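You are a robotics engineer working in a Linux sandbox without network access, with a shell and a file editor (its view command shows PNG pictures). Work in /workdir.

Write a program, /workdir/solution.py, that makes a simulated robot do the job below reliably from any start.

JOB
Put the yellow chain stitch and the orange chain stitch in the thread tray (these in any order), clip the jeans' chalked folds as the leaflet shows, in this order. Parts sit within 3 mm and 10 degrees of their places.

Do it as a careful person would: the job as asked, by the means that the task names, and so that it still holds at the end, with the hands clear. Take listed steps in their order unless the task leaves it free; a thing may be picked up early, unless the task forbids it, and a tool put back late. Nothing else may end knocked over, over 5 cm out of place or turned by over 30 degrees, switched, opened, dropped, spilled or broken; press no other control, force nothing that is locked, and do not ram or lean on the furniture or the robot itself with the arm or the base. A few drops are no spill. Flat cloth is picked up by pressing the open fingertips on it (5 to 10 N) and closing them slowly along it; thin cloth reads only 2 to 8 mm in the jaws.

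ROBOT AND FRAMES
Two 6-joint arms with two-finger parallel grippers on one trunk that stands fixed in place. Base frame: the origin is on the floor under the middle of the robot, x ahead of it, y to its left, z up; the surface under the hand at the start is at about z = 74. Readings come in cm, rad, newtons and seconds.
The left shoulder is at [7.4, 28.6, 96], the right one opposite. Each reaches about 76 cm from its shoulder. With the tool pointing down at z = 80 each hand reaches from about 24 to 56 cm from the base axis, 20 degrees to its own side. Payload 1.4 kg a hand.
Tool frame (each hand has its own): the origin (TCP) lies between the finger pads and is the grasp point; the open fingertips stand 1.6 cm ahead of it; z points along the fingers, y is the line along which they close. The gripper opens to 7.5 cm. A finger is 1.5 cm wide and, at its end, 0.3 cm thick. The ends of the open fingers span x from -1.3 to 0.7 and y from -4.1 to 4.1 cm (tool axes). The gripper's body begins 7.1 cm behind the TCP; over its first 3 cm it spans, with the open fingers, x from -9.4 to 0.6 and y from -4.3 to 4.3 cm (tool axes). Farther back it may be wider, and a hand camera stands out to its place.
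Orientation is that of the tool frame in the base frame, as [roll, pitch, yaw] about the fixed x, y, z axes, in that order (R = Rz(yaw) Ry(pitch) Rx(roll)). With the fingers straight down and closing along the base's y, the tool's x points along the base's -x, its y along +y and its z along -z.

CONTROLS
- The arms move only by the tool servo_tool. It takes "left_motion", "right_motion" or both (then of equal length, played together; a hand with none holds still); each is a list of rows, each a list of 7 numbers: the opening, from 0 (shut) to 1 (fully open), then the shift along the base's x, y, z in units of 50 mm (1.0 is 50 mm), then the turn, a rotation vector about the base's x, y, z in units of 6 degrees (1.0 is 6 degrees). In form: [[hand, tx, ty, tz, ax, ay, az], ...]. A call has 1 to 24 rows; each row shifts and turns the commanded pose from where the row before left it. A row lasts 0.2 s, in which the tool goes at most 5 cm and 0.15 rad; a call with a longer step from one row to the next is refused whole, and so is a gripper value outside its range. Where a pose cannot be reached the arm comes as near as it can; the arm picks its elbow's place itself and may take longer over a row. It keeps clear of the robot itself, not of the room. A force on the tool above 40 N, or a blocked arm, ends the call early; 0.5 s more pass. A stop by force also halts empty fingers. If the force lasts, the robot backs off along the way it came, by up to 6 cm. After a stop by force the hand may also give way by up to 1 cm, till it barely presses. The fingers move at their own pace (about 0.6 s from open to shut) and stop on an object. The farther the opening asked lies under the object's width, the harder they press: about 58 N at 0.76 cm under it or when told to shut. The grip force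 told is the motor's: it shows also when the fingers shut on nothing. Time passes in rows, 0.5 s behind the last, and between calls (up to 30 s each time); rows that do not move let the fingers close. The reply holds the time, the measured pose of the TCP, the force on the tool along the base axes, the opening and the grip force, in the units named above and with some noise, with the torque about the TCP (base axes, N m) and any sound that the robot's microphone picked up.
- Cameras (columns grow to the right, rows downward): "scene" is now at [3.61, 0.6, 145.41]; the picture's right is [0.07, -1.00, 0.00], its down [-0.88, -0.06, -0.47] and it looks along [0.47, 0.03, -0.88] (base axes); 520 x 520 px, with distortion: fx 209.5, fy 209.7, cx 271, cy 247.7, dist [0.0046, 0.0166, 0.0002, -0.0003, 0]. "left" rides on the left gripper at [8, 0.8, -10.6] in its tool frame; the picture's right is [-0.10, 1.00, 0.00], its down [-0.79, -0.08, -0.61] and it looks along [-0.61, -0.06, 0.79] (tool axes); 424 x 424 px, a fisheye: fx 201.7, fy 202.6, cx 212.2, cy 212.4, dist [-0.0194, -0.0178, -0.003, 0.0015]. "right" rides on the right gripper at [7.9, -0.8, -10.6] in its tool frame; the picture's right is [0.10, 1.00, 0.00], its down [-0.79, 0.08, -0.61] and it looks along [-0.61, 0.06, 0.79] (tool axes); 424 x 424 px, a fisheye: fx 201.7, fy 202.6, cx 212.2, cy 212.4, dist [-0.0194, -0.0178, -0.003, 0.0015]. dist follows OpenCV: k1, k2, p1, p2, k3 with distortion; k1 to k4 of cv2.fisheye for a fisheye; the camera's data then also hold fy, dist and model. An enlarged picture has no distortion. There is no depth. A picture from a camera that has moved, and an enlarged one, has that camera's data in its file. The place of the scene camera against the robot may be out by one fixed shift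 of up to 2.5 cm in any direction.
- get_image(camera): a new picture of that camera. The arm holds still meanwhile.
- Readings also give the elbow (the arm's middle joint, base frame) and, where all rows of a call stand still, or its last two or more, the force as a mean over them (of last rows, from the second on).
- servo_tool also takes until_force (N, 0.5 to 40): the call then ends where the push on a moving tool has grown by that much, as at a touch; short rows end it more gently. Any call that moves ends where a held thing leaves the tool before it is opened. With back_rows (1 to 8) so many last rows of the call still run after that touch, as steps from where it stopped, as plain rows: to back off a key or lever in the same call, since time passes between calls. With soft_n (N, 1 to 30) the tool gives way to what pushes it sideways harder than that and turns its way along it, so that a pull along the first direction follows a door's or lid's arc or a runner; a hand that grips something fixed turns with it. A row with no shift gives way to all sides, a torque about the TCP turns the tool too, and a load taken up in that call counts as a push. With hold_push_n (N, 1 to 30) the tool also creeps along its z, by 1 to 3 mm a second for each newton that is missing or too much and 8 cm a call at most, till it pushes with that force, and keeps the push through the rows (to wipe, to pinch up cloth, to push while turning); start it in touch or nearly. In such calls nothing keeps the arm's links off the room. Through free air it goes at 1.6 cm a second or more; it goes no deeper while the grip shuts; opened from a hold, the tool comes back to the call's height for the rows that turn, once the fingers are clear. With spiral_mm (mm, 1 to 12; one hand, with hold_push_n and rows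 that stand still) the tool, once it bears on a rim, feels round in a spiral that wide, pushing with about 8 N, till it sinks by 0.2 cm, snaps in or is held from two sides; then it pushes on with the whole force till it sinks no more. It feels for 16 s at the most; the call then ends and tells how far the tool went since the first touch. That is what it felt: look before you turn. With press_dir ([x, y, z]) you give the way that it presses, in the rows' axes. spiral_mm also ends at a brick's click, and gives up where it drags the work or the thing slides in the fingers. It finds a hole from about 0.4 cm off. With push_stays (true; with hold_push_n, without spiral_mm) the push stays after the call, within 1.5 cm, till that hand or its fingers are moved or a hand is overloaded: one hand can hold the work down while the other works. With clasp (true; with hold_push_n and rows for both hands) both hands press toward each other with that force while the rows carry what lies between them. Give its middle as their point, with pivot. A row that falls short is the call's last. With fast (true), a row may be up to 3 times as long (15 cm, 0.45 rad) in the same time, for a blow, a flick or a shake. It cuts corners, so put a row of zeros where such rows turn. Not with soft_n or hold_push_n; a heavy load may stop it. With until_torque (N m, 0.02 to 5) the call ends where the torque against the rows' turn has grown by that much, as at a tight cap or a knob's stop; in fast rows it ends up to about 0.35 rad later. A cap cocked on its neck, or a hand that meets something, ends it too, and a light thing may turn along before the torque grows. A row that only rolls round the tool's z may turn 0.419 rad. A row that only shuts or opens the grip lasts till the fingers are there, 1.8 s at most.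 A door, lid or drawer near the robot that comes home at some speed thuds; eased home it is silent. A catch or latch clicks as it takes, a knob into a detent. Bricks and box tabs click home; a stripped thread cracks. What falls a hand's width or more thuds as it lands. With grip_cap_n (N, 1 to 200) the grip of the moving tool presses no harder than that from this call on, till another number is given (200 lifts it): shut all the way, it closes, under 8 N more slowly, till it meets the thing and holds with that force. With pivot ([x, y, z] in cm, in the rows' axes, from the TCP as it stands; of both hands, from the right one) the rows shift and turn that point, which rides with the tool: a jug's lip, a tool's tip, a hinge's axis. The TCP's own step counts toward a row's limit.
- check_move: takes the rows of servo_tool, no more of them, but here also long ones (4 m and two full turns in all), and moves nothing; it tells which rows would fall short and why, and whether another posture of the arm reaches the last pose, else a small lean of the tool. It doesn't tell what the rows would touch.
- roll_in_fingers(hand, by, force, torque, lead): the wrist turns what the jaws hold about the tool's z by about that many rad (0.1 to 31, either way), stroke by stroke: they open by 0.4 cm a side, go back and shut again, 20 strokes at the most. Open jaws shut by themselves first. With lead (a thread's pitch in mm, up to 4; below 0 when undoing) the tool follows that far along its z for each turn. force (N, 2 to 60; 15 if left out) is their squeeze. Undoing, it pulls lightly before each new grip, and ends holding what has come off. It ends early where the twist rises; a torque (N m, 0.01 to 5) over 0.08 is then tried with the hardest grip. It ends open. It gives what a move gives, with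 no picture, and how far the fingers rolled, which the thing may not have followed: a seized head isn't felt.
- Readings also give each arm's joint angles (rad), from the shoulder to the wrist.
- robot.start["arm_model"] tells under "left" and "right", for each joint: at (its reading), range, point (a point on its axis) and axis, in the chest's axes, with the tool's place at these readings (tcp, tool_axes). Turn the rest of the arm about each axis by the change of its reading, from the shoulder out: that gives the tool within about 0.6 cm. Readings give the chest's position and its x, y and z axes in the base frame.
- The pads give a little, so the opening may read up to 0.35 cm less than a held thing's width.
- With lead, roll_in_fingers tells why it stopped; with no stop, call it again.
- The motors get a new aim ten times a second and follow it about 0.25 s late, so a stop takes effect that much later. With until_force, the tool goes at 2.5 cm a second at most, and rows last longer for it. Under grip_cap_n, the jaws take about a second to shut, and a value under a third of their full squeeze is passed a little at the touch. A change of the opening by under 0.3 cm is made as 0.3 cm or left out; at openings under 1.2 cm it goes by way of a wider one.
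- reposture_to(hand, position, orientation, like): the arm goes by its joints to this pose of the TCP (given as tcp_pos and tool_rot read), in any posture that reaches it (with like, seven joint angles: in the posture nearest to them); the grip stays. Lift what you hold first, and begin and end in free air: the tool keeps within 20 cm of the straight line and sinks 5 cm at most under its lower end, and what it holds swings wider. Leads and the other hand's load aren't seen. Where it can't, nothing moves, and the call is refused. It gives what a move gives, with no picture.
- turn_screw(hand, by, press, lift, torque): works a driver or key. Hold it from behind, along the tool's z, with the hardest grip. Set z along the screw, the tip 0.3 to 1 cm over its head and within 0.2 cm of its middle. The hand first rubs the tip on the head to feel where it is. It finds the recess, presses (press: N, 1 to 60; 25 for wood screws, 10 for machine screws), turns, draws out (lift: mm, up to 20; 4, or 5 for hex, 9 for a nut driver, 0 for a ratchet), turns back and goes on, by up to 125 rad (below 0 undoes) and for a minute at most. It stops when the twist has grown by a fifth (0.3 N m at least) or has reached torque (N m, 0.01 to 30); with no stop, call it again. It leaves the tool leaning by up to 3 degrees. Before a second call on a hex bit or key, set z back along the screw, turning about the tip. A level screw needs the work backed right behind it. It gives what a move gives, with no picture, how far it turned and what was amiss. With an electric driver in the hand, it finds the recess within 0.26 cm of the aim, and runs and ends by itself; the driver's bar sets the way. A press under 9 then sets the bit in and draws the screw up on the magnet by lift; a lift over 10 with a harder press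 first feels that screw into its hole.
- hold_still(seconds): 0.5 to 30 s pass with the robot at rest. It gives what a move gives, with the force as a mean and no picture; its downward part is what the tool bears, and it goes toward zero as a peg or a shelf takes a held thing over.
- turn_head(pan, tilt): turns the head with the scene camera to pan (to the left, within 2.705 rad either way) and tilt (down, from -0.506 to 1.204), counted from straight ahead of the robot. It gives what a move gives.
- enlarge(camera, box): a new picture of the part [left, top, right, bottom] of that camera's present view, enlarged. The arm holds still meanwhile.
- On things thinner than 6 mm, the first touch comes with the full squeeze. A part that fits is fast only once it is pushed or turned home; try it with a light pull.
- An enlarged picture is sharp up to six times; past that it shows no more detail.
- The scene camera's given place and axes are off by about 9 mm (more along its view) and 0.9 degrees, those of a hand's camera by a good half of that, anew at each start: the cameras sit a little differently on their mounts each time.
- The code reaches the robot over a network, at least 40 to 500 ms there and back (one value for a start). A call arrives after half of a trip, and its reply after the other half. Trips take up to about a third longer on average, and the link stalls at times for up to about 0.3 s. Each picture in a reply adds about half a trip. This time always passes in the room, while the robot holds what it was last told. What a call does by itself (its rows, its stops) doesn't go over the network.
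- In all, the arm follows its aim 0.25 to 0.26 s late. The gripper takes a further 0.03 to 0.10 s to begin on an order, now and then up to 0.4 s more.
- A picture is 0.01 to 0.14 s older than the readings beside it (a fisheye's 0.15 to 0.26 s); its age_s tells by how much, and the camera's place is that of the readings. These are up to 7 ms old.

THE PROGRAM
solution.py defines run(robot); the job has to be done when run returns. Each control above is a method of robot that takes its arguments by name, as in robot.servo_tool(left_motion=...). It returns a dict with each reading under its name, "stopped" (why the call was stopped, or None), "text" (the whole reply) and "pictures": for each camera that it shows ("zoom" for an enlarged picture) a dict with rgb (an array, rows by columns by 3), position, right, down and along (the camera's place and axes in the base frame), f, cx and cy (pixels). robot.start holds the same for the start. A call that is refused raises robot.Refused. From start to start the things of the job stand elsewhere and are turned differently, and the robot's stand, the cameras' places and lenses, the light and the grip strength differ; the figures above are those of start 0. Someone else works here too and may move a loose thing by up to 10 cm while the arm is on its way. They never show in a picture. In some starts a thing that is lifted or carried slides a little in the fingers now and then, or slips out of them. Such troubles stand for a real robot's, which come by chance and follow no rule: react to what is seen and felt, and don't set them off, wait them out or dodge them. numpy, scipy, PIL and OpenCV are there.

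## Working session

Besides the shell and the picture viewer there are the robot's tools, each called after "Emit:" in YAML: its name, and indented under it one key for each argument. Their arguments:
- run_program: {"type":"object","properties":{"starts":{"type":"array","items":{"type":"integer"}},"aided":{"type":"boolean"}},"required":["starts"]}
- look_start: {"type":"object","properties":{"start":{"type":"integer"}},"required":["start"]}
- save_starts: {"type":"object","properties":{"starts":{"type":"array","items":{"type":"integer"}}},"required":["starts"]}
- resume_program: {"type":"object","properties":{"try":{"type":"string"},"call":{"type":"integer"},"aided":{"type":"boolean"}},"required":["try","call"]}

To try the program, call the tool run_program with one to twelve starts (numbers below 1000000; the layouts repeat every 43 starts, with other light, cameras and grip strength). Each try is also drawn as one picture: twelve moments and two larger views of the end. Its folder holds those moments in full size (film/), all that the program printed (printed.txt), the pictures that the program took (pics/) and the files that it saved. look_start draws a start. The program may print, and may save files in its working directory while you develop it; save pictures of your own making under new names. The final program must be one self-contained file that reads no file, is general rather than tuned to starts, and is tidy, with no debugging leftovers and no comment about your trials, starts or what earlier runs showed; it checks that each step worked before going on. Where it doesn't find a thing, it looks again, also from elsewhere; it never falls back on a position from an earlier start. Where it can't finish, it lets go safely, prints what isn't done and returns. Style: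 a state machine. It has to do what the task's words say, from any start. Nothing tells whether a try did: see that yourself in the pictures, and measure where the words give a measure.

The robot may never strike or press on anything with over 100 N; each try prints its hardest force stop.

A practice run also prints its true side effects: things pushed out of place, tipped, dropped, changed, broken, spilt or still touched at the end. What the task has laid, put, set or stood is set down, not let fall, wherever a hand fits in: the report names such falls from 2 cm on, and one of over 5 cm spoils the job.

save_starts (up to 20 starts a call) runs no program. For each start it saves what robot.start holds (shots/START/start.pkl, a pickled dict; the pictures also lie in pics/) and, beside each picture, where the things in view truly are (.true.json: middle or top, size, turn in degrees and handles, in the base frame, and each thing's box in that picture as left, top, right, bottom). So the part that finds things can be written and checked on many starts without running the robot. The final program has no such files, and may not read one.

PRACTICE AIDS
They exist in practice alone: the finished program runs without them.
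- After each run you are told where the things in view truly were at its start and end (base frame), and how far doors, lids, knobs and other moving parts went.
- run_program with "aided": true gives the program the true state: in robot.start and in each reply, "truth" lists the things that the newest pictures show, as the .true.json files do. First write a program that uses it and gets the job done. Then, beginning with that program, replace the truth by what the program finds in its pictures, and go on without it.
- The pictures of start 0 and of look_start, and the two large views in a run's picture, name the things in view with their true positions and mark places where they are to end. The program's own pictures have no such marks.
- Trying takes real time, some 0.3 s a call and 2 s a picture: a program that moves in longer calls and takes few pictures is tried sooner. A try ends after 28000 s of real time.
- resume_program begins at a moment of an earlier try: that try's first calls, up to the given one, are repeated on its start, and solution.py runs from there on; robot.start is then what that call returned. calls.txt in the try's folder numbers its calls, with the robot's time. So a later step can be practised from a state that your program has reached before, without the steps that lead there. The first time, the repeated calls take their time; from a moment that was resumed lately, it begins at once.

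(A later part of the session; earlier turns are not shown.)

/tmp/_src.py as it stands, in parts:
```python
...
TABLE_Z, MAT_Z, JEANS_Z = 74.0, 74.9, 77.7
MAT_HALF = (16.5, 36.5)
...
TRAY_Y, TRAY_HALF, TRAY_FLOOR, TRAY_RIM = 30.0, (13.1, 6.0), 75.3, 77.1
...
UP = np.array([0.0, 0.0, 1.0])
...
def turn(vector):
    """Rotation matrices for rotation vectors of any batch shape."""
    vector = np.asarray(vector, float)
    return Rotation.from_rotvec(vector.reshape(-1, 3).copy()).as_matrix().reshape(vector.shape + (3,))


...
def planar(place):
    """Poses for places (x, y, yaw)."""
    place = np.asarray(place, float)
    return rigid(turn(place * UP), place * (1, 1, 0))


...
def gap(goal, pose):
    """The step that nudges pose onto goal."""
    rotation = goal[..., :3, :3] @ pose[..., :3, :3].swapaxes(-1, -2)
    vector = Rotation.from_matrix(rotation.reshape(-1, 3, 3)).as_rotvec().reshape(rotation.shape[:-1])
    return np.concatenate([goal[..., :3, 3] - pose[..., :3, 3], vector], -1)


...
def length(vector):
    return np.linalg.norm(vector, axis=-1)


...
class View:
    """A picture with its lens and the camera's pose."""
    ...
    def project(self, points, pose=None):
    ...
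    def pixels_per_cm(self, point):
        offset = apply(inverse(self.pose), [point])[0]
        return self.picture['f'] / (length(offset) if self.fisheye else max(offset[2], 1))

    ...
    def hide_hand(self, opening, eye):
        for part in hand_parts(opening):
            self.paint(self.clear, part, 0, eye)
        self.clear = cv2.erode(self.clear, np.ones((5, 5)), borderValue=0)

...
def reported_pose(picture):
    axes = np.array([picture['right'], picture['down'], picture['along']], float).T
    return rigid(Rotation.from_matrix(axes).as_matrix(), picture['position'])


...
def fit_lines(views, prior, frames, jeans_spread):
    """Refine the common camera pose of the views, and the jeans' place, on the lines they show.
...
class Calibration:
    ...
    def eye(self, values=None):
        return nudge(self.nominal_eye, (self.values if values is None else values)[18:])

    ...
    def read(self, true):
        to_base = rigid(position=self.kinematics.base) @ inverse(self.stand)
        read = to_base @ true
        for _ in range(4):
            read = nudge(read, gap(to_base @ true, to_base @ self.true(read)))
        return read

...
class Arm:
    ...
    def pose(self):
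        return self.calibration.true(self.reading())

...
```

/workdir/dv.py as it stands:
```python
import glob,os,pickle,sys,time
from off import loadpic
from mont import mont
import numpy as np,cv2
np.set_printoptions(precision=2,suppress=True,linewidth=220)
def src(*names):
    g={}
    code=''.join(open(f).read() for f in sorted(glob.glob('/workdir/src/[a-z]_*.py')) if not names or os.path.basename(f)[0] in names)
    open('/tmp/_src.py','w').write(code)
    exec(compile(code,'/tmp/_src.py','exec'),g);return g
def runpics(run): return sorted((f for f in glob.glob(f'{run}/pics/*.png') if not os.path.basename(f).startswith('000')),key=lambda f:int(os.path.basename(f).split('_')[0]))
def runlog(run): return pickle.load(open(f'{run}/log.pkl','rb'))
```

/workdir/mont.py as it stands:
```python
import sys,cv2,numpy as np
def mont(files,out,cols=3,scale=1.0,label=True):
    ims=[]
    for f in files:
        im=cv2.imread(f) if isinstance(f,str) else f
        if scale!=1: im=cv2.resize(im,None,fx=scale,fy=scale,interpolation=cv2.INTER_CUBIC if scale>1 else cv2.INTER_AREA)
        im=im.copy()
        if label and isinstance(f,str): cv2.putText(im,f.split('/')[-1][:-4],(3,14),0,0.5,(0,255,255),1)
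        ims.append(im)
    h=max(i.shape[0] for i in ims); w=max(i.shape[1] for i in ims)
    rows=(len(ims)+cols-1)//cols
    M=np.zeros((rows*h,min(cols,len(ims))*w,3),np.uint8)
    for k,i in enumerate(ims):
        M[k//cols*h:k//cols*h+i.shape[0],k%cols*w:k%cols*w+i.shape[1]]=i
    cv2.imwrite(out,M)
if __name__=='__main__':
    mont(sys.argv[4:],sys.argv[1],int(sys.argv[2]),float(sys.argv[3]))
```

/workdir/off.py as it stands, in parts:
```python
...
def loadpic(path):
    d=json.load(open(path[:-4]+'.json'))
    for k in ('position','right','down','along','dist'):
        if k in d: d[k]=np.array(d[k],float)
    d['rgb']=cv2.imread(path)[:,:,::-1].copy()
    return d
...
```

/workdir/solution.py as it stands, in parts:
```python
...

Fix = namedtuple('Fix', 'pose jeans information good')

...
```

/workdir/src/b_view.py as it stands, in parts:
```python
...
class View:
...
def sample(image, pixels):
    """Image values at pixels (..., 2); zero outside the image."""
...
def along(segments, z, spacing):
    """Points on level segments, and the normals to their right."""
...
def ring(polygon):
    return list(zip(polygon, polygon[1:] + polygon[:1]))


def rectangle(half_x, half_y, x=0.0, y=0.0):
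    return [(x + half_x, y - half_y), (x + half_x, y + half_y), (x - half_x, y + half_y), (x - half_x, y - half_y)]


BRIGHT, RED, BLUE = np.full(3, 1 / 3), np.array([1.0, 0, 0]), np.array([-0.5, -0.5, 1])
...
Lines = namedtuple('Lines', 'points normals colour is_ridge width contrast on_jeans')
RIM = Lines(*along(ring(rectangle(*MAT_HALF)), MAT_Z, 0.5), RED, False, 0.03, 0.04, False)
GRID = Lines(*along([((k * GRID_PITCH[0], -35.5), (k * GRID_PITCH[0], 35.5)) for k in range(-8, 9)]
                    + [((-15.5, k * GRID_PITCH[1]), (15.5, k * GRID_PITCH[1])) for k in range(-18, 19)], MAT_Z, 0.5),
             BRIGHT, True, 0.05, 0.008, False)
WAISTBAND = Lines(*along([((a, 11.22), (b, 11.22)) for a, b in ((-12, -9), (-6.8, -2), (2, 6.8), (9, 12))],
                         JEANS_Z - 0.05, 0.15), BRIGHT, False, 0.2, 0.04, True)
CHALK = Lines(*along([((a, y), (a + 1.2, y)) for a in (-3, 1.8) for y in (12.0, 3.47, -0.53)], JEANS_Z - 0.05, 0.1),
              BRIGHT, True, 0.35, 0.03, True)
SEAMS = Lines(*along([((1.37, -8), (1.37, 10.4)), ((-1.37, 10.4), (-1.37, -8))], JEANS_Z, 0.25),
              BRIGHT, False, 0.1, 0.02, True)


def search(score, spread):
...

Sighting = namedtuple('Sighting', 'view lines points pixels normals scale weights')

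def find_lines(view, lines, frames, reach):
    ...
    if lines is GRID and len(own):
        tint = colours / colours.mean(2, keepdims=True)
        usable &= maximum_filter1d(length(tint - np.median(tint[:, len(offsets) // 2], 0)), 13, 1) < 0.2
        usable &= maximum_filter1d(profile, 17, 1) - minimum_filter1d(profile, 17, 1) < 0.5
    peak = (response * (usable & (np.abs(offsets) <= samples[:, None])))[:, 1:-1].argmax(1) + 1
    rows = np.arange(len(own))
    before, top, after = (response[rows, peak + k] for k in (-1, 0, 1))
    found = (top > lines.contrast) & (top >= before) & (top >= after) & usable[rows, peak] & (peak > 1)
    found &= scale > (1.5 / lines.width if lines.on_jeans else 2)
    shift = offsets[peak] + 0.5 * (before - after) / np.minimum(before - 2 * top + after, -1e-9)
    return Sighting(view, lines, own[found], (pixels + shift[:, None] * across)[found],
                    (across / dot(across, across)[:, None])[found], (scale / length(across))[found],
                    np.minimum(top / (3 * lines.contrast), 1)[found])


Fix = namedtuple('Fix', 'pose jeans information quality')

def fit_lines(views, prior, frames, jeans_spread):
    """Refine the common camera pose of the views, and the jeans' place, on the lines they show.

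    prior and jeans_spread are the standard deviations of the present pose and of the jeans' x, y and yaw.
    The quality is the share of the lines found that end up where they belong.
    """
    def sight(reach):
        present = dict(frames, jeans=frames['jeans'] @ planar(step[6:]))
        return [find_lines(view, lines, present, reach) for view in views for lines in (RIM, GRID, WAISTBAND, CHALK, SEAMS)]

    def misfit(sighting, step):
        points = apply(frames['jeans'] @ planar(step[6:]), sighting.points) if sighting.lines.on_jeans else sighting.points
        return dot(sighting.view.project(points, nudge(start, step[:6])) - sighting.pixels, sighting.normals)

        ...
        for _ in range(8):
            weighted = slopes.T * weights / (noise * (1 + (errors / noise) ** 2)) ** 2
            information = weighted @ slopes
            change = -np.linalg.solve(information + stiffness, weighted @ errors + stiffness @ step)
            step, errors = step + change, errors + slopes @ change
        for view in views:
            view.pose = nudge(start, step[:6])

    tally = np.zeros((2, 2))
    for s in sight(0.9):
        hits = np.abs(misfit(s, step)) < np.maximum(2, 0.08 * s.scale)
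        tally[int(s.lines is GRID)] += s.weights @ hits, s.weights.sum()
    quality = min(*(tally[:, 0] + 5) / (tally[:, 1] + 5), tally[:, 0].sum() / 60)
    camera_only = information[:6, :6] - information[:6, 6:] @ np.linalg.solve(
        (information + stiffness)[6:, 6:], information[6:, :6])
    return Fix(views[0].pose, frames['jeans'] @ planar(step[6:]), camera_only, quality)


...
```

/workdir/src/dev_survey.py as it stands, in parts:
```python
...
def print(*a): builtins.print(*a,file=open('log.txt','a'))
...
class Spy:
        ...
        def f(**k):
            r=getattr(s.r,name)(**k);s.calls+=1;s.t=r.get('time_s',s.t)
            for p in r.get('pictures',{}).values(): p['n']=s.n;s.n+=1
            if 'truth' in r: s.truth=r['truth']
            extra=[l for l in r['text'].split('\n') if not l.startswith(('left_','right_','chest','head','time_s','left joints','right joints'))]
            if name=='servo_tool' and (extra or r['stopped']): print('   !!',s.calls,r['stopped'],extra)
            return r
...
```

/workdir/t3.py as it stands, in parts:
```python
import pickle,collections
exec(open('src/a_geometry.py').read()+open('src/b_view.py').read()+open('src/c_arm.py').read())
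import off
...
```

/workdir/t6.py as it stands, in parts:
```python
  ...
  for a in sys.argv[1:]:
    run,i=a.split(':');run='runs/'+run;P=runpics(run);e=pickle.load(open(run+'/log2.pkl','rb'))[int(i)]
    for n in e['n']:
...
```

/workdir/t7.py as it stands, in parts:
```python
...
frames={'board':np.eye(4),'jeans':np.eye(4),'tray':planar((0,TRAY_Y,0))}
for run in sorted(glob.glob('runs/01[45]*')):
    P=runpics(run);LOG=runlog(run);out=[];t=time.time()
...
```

View /workdir/m1.png

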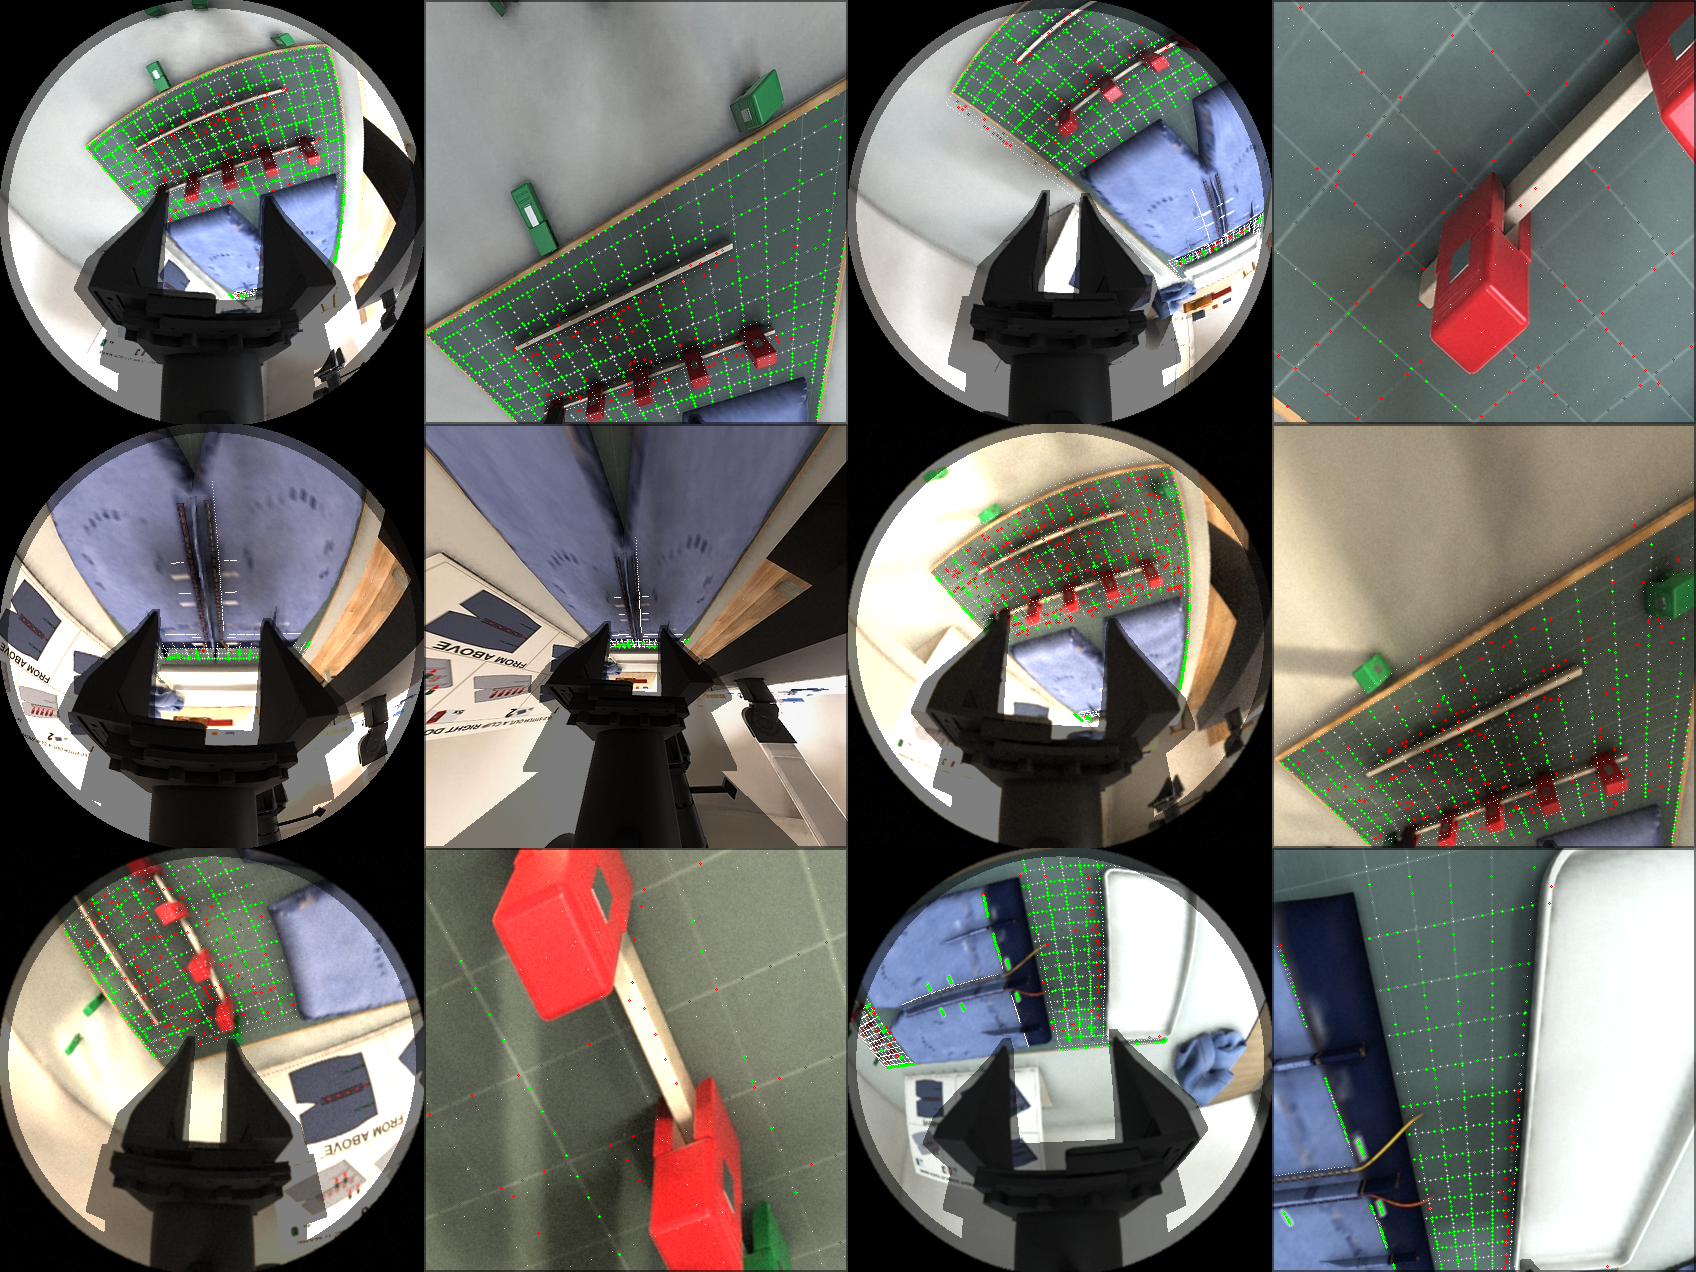

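```bash
cd /workdir; cat > t8.py <<'EOF'
from dv import *
globals().update(src())
frames={'board':np.eye(4),'jeans':np.eye(4),'tray':planar((0,TRAY_Y,0))}
for run in sorted(glob.glob('runs/01[45]*')):
    P=runpics(run);LOG=runlog(run);out=[]
    for i,e in enumerate(LOG):
        if 'w' not in e: continue
        V=[View(loadpic(P[n]),e['pose']) for n in e['n']]
        for v in V: v.hide_hand(e['w'],e['eye'])
        F=[fit_lines([v],np.repeat([.3,.01],3),frames,[.03,.03,.001]) for v in V]
        z=V[1];ray=np.r_[(212-z.centre)/z.picture['f'],1];ray=z.pose[:3,:3]@ray;X=z.pose[:3,3]+ray*(75-z.pose[2,3])/ray[2]
        d=(z.project([X],F[0].pose)-z.project([X],F[1].pose))[0]/z.pixels_per_cm(X)
        dr=length(gap(reported_pose(V[0].picture),reported_pose(V[1].picture))[:3])
        out.append('%d:%.2f/%.2f(%.2f,%.2f)'%(i,length(d),dr,F[0].quality,F[1].quality))
    print(run,' '.join(out))
EOF
python3 t8.py; sed -n 4,22p runs/015_start8/log.txt | cut -c1-140
```

```text
runs/014_start1 1:0.08/0.00(0.91,0.94) 2:0.01/0.00(0.95,0.99) 3:0.01/0.00(0.95,0.90) 4:0.00/0.00(0.87,0.92) 5:0.03/0.00(0.93,0.92) 6:0.01/0.09(0.97,0.96) 7:0.10/0.00(0.85,0.87) 8:0.03/0.00(0.86,0.88) 9:0.01/0.00(0.85,0.87) 10:0.01/0.01(0.89,0.95) 11:0.28/0.00(0.89,0.84) 12:0.03/0.01(0.86,0.96) 13:0.02/0.00(0.83,0.98) 14:0.02/0.00(0.89,0.18) 15:0.04/0.01(0.83,0.29) 16:0.02/0.00(0.88,0.88) 17:0.01/0.00(0.83,0.93) 18:0.01/0.00(0.88,0.00) 19:0.00/0.00(0.83,0.06) 20:0.03/0.01(0.90,0.59) 21:0.06/0.00(0.77,0.78)
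runs/015_start10 1:0.39/0.00(0.31,0.73) 2:0.13/0.00(0.37,0.88) 3:0.02/0.00(0.91,0.93) 4:0.04/0.00(0.75,0.75) 5:0.14/0.02(0.90,0.64) 6:0.00/0.01(0.92,1.00) 7:0.02/0.00(0.81,0.92) 8:0.02/0.01(0.83,0.89) 9:0.01/0.00(0.85,0.91) 10:0.02/0.00(0.83,0.92) 11:0.14/0.00(0.85,0.69) 12:0.03/0.00(0.92,0.99) 13:0.01/0.00(0.88,0.96) 14:0.03/0.00(0.87,0.24) 15:0.02/0.01(0.79,0.20) 16:0.00/0.02(0.86,0.00) 17:0.05/0.01(0.85,0.00) 18:0.20/0.03(0.92,0.99) 19:0.01/0.14(0.83,0.97) 20:0.01/0.00(0.92,0.98) 21:0.04/0.00(0.88,0.94)
runs/015_start2 1:0.02/0.00(0.79,0.89) 2:0.02/0.00(0.89,0.95) 3:0.01/0.00(0.87,0.92) 4:0.00/0.00(0.82,0.90) 5:0.05/0.00(0.84,0.77) 6:0.01/0.00(0.88,0.91) 7:0.03/0.01(0.85,0.95) 8:0.03/0.00(0.87,0.88) 9:0.01/0.00(0.91,0.92) 10:0.01/0.00(0.89,0.95) 11:0.09/0.00(0.91,0.86) 12:0.24/0.27(0.91,0.64) 13:0.59/0.06(0.46,0.97) 14:0.02/0.00(0.87,0.50) 15:0.03/0.00(0.88,0.71) 16:0.04/0.00(0.91,0.00) 17:0.05/0.00(0.85,0.00) 18:0.02/0.02(0.90,0.00) 19:0.02/0.05(0.87,0.00) 20:0.01/0.00(0.90,0.31) 21:0.05/0.01(0.85,0.35)
runs/015_start43 1:0.02/0.01(0.87,0.97) 2:0.02/0.00(0.95,0.98) 3:0.01/0.00(0.89,0.93) 4:0.01/0.01(0.86,0.90) 5:0.05/0.00(0.96,0.93) 6:0.02/0.00(0.95,0.96) 7:0.04/0.00(0.83,0.95) 8:0.03/0.00(0.85,0.88) 9:0.02/0.00(0.89,0.90) 10:0.01/0.00(0.82,0.95) 11:0.17/0.00(0.14,0.14) 12:0.01/0.00(0.92,0.99) 13:0.01/0.00(0.89,0.96) 14:0.00/0.00(0.86,0.36) 15:0.05/0.00(0.88,0.31) 16:0.02/0.00(0.87,0.95) 17:0.02/0.00(0.84,0.95) 18:0.02/0.01(0.89,0.94) 19:0.03/0.00(0.84,0.96) 20:0.00/0.00(0.86,0.03) 21:0.02/0.00(0.85,0.15)
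runs/015_start5 1:0.14/0.02(0.62,0.76) 2:0.00/0.00(0.65,0.95) 3:0.03/0.00(0.65,0.87) 4:0.01/0.00(0.63,0.90) 5:0.04/0.01(0.70,0.70) 6:0.01/0.00(0.75,0.94) 7:0.02/0.01(0.72,0.88) 8:0.03/0.00(0.72,0.81) 9:0.01/0.00(0.78,0.84) 10:0.01/0.00(0.75,0.76) 11:0.16/0.00(0.75,0.85) 12:0.02/0.01(0.80,0.93) 13:0.01/0.00(0.82,0.93) 14:0.02/0.00(0.81,0.92) 15:0.02/0.00(0.74,0.94) 16:0.14/0.02(0.84,0.94) 17:0.01/0.00(0.73,0.94) 18:0.03/0.00(0.88,0.84) 19:0.01/0.00(0.73,0.90) 20:0.02/0.01(0.84,0.00) 21:0.04/0.00(0.69,0.00)
runs/015_start8 1:0.02/0.00(0.86,0.93) 2:0.01/0.00(0.94,0.98) 3:0.01/0.00(0.89,0.93) 4:0.00/0.00(0.88,0.90) 5:0.04/0.01(0.90,0.88) 6:0.01/0.00(0.93,0.94) 7:0.02/0.01(0.59,0.84) 8:0.04/0.00(0.48,0.58) 9:0.02/0.00(0.61,0.77) 10:0.01/0.00(0.64,0.83) 11:0.21/0.01(0.81,0.61) 12:0.23/0.24(0.69,0.83) 13:0.72/0.05(0.63,0.73) 14:0.06/0.00(0.80,0.00) 15:0.06/0.00(0.64,0.00) 16:0.03/0.02(0.77,0.44) 17:0.04/0.00(0.62,0.56) 18:0.02/0.00(0.73,0.93) 19:0.02/0.01(0.66,0.87) 20:0.03/0.00(0.67,0.90) 21:0.03/0.00(0.55,0.89)
9 left tour q0.57 pred [-0.59 -0.35 -0.08  0.78 -1.75 -3.35] rest [-0.   -0.   -0.    0.01 -0.01 -0.01] jeans [-0.   -0.02  0.01] True
   tips [ 0.2  -2.08 13.7 ] [-0.02 -1.66 14.12] 7.5
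13 left tour q0.78 pred [-0.56 -0.3  -0.12 -0.31 -0.33  0.14] rest [ 0.01  0.02 -0.01 -0.02 -0.05  0.06] jeans [-0.   -0.02  0.01] True
   tips [ 0.2  -2.09 13.73] [-0.02 -1.66 14.12] 7.5
18 left tour q0.00 pred [-0.04 -0.07 -0.    0.19  0.21  0.02] rest [-0.01 -0.02 -0.    0.04  0.04 -0.  ] jeans [ 0.   -0.02  0.01] True
21 left tour q0.00 pred [-0.04  0.1  -0.01  0.25  0.01  0.09] rest [-0.02  0.05 -0.01  0.15 -0.01  0.06] jeans [ 0.   -0.02  0.01] True
24 left tour q0.00 pred [-0.01 -0.09 -0.02 -0.09  0.1  -0.16] rest [-0.04 -0.07 -0.   -0.05  0.05 -0.12] jeans [ 0.   -0.02  0.01] True
27 left thread q0.00 pred [ 0.02  0.08  0.   -0.05  0.11 -0.02] rest [-0.    0.06  0.01 -0.04  0.08 -0.03] jeans [ 0.   -0.03  0.01] True
31 right tour q0.63 pred [-2.19 -0.43 -0.59  0.32 -3.33  1.48] rest [-0.    0.   -0.    0.   -0.02  0.  ] jeans [ 0.   -0.03  0.01] True
   tips [-0.02 -1.41 14.05] [ 0.03 -1.71 14.25] 7.5
35 right tour q0.76 pred [-0.25  1.13 -0.14  0.11 -0.6   0.2 ] rest [-0.01  0.5  -0.09  0.02 -0.13  0.01] jeans [ 0.   -0.03  0.01] True
   tips [-0.02 -1.41 14.06] [ 0.03 -1.71 14.25] 7.5
40 right tour q0.00 pred [-0.19 -0.41 -0.07 -0.09  0.43 -0.19] rest [-0.06 -0.11 -0.04 -0.    0.05 -0.06] jeans [ 0.   -0.03  0.01] True
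43 right tour q0.00 pred [-0.01 -0.07  0.2  -0.41 -0.25 -0.05] rest [ 0.01 -0.08  0.07 -0.18 -0.09 -0.01] jeans [ 0.   -0.03  0.01] True
46 right tour q0.00 pred [-0.02 -0.18 -0.46 -0.55 -0.1   0.01] rest [-0.06 -0.12 -0.05 -0.06 -0.53  0.04] jeans [ 0.   -0.02  0.01] True
50 right clip q0.00 pred [ 0.06 -0.32 -0.27 -0.15  0.17  0.11] rest [ 0.12 -0.14 -0.08 -0.18  0.19  0.1 ] jeans [ 0.   -0.02  0.01] True
54 right clip q0.00 pred [ 0.18 -0.2  -0.16 -0.55 -0.34  0.18] rest [ 0.12 -0.14 -0.08 -0.18  0.19  0.1 ] jeans [ 0.   -0.02  0.01] False
57 right clip q0.00 pred [ 0.09  0.05  0.18  0.2  -0.44  0.03] rest [ 0.05  0.03  0.1   0.16 -0.3   0.04] jeans [ 0.   -0.02  0.01] True
60 right clip q0.00 pred [ 0.05 -0.15  0.    0.02 -0.3  -0.02] rest [ 0.06 -0.1   0.03  0.02 -0.14 -0.02] jeans [ 0.   -0.02  0.01] True
```

```bash
cd /workdir; python3 - <<'EOF'
s=open('src/b_view.py').read()
s=s.replace("""RIM = Lines(*along(ring(rectangle(*MAT_HALF)), MAT_Z, 0.5), RED, False, 0.03, 0.04, False)
""","""RIM_SIDES, RIM_ENDS = (Lines(*along(ring(rectangle(*MAT_HALF))[k::2], MAT_Z, 0.5), RED, False, 0.03, 0.04, False)
                       for k in (0, 1))
""")
s=s.replace("""              BRIGHT, False, 0.1, 0.02, True)
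""","""              BRIGHT, False, 0.1, 0.02, True)
LINES = (GRID, RIM_SIDES, RIM_ENDS, WAISTBAND, CHALK, SEAMS)
""")
s=s.replace("'view lines points pixels normals scale weights'","'view lines points pixels normals scale weights sought'")
s=s.replace("""    found &= scale > (1.5 / lines.width if lines.on_jeans else 2)
""","""    sought = (scale > (1.5 / lines.width if lines.on_jeans else 2)) & usable[:, len(offsets) // 2]
    found &= sought
""")
s=s.replace("np.minimum(top / (3 * lines.contrast), 1)[found])\n\n\nFix","np.minimum(top / (3 * lines.contrast), 1)[found], sought.sum())\n\n\nFix")
s=s.replace("for lines in (RIM, GRID, WAISTBAND, CHALK, SEAMS)]","for lines in LINES]")
i=s.index("    tally = np.zeros((2, 2))");j=s.index("    camera_only =")
s=s[:i]+'''    tally = np.array([((np.abs(misfit(s, step)) < np.maximum(2, 0.08 * s.scale)).sum(),
                       len(s.points) if s.lines is GRID else s.sought) for s in sight(0.9)])
    hits, sought = tally.reshape(len(views), -1, 2).sum(0).T
    shares = (hits + 6) / (sought + 6)
'''+s[j:]
s=s.replace("camera_only, quality)","camera_only, (shares,hits,sought))")
open('src/b_view.py','w').write(s)
EOF
cat > t7.py <<'EOF'
from dv import *
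globals().update(src())
frames={'board':np.eye(4),'jeans':np.eye(4),'tray':planar((0,TRAY_Y,0))}
S=[]
for run in sorted(glob.glob('runs/01[45]*')):
    P=runpics(run);LOG=runlog(run);out=[];t=time.time()
    for i,e in enumerate(LOG):
        V=[View(loadpic(P[n]),e['pose']) for n in e['n']]
        if 'w' in e:
            for v in V: v.hide_hand(e['w'],e['eye'])
        f=fit_lines(V,np.repeat([.5,.015],3),frames,[.03,.03,.001]);q=f.quality
        S.append(q[0])
        if (q[0]<[.6,.6,.6,.5,.3,.4]).any(): print(run,i,*q)
print(np.percentile(S,[5,20,50],axis=0))
EOF
python3 t7.py
```

```text
runs/014_start1 3 [0.97 0.61 0.75 0.8  1.   0.33] [878  57   6 135  60   0] [907  97  10 171  60  12]
runs/015_start10 3 [0.94 0.56 0.86 0.81 1.   0.58] [798  48   6 139  61   5] [846  90   8 173  61  13]
runs/015_start2 3 [0.91 0.59 0.86 0.79 1.   0.58] [824  54   6 135  60   5] [907  95   8 172  60  13]
runs/015_start2 13 [0.74 0.05 0.87 1.   1.   1.  ] [577   0  21   0   0   0] [782 113  25   0   0   0]
runs/015_start43 3 [0.94 0.59 0.75 0.79 1.   0.56] [904  52   6 133  60   4] [961  93  10 170  60  12]
runs/015_start43 11 [0.73 0.24 1.   1.   0.08 1.  ] [90  0  0  0  0  0] [126  19   0   0  72   0]
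runs/015_start43 21 [0.88 0.98 0.57 1.   1.   1.  ] [421 154  37   0   0   0] [481 157  69   0   0   0]
runs/015_start5 3 [0.75 0.59 0.86 0.79 1.   0.5 ] [648  52   6 134  60   3] [869  93   8 172  60  12]
runs/015_start8 3 [0.93 0.57 0.86 0.79 1.   0.63] [862  48   6 133  60   6] [924  88   8 170  60  13]
runs/015_start8 8 [0.53 0.99 0.05 1.   1.   1.  ] [651 201   0   0   0   0] [1225  204  125    0    0    0]
runs/015_start8 12 [0.65 0.17 0.84 1.   1.   1.  ] [426   0  36   0   0   0] [660  30  44   0   0   0]
runs/015_start8 13 [0.62 0.09 1.   1.   1.   1.  ] [470   3  26   0   0   0] [765  93  26   0   0   0]
runs/015_start8 21 [0.59 0.98 0.99 1.   1.   1.  ] [389 183  77   0   0   0] [660 186  78   0   0   0]
[[0.69 0.59 0.75 0.79 0.92 0.67]
 [0.78 0.92 0.9  0.88 1.   1.  ]
 [0.9  0.98 0.99 1.   1.   1.  ]]
```

```bash
cd /workdir; python3 - <<'EOF'
s=open('src/b_view.py').read()
s=s.replace("Fix = namedtuple('Fix', 'pose jeans information quality')","Fix = namedtuple('Fix', 'pose jeans information good')")
s=s.replace("    The quality is the share of the lines found that end up where they belong.\n","    The fix is good if a fair share of each kind of line then lies where it belongs.\n")
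s=s.replace("    shares = (hits + 6) / (sought + 6)\n","    good = hits.sum() > 60 and hits[0] >= 0.45 * sought[0] - 10 and (hits >= 0.35 * sought - 8).all()\n")
s=s.replace("(shares,hits,sought))","good)")
open('src/b_view.py','w').write(s)
EOF
cat > t9.py <<'EOF'
from dv import *
globals().update(src())
frames={'board':np.eye(4),'jeans':np.eye(4),'tray':planar((0,TRAY_Y,0))}
ims=[]
def face(v,origin,a,b,half,res=.0125):
    u=np.arange(-half[0],half[0],res);w=np.arange(half[1],-half[1],-res)
    X=origin+u[None,:,None]*a+w[:,None,None]*b
    im=np.clip(sample(v.rgb,v.project(X.reshape(-1,3)).reshape(len(w),len(u),2))[...,::-1]*1.6,0,255).astype(np.uint8).copy()
    for k in np.arange(-2.5,2.6,.5):
        r=int((half[1]-k)/res);cv2.line(im,(0,r),(14,r),(0,255,255));cv2.putText(im,'%g'%k,(14,r+4),0,.35,(0,255,255))
        c=int((half[0]+k)/res);cv2.line(im,(c,0),(c,14),(0,255,255))
    return im
for run,k in(('runs/015_start10',1),('runs/015_start43',1),('runs/014_start1',4),('runs/015_start2',4),('runs/015_start43',0),('runs/015_start10',0)):
    P=runpics(run);LOG=pickle.load(open(run+'/log2.pkl','rb'));TR=LOG[0]['all']
    B=[np.array(t['centre'])*(1,1,0) for t in TR if 'board' in t['name']][0]
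    t=[t for t in TR if 'clip' in t['name']][4+k];print(t)
    for e in [e for e in LOG if e['tag']=='clip'][2*k:2*k+2]:
        v=View(loadpic(P[e['n'][1]]),e['pose']);c=np.array(t['centre'])-B
        if k:
            R=turn(UP*np.radians(t['turn']));a,b=R[:,0],R[:,1]
            if t['size'][0]>t['size'][1]: a,b=b,-a
            ims.append(face(v,c+(0,0,t['size'][2]/2),a,b,(1.6,2.6)))
        else:
            ims.append(face(v,c+(0,-.55,0),np.array([1.,0,0]),UP,(1.6,2.6)) if v.pose[1,3]<c[1] else face(v,c+(0,.55,0),np.array([1.,0,0]),UP,(1.6,2.6)))
mont(ims,'m1.png',6,1)
EOF
python3 t9.py
```

```text
{'name': 'green dart clip', 'centre': [37.5, -48.5, 74.6], 'size': [1.3, 1.1, 3.6], 'yaw': 121.0, 'tilt': 90, 'foot_top_z': [74.0, 75.3]}Traceback (most recent call last):
  File "/workdir/t9.py", line 20, in <module>
    R=turn(UP*np.radians(t['turn']));a,b=R[:,0],R[:,1]
                         ~^^^^^^^^
KeyError: 'turn'
```

View /workdir/m1.png

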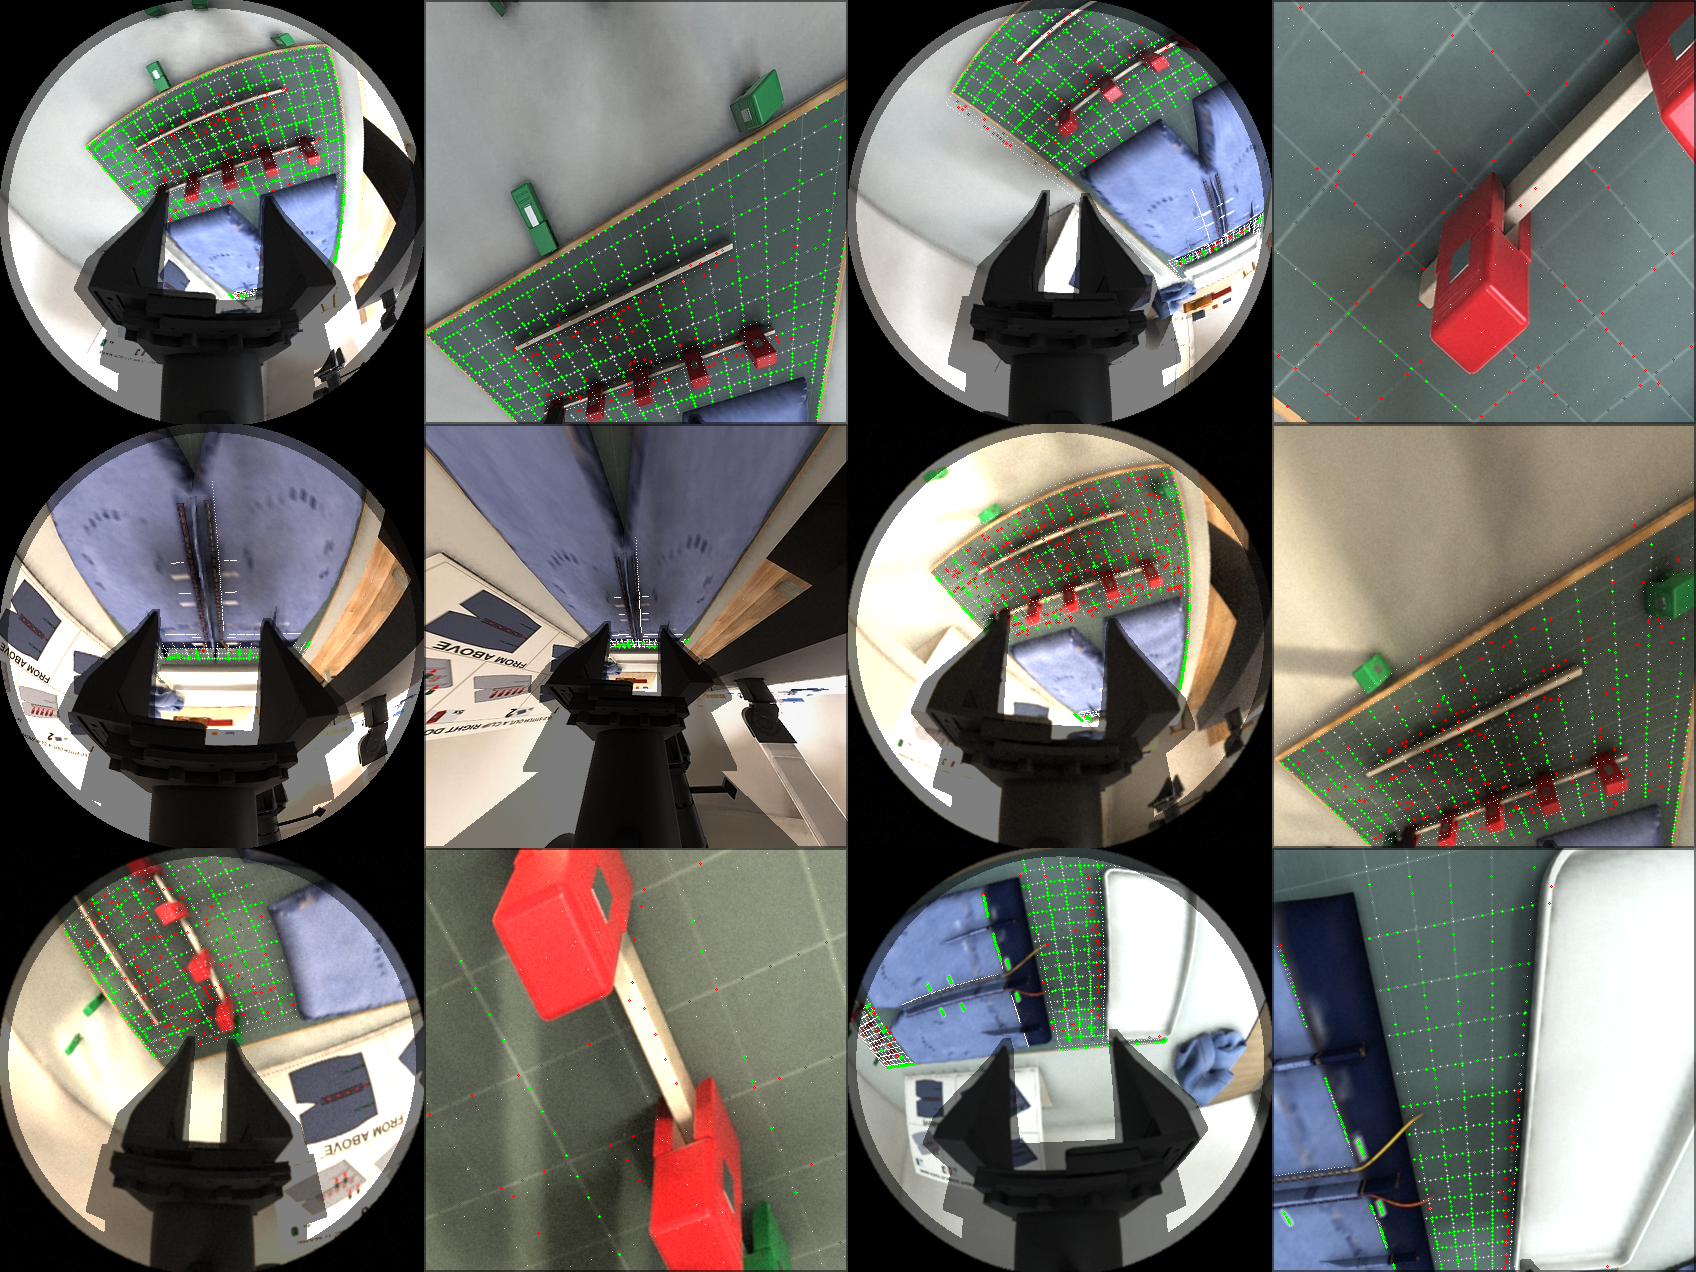

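```bash
cd /workdir; sed -i "s/t\['turn'\]/t['yaw']/; s/if t\['size'\]\[0\]>t\['size'\]\[1\]: a,b=b,-a/a,b=(b,-a) if t['foot_top_z'][1]<75.2 else (a,b)/; s/c+(0,0,t\['size'\]\[2\]\/2)/np.r_[c[:2],t['foot_top_z'][1]]/" t9.py; rm m1.png; python3 t9.py
```

```text
{'name': 'green dart clip', 'centre': [37.5, -48.5, 74.6], 'size': [1.3, 1.1, 3.6], 'yaw': 121.0, 'tilt': 90, 'foot_top_z': [74.0, 75.3]}
{'name': 'green dart clip', 'centre': [36.1, -32.9, 74.6], 'size': [1.3, 1.1, 3.6], 'yaw': 22.0, 'tilt': 90, 'foot_top_z': [74.0, 75.1]}
{'name': 'green dart clip', 'centre': [59.8, -47.9, 74.6], 'size': [1.3, 1.1, 3.6], 'yaw': -53.0, 'tilt': 90, 'foot_top_z': [74.0, 75.1]}
{'name': 'green dart clip', 'centre': [47.9, -42.9, 74.6], 'size': [1.3, 1.1, 3.6], 'yaw': 176.0, 'tilt': 90, 'foot_top_z': [74.0, 75.1]}
{'name': 'red fold clip', 'centre': [50.5, -19.0, 77.2], 'size': [1.5, 1.1, 4.6], 'yaw': 0.0, 'tilt': 0, 'foot_top_z': [74.9, 79.5]}
{'name': 'red fold clip', 'centre': [55.5, -34.0, 77.2], 'size': [1.5, 1.1, 4.6], 'yaw': 0.0, 'tilt': 0, 'foot_top_z': [74.9, 79.5]}
```

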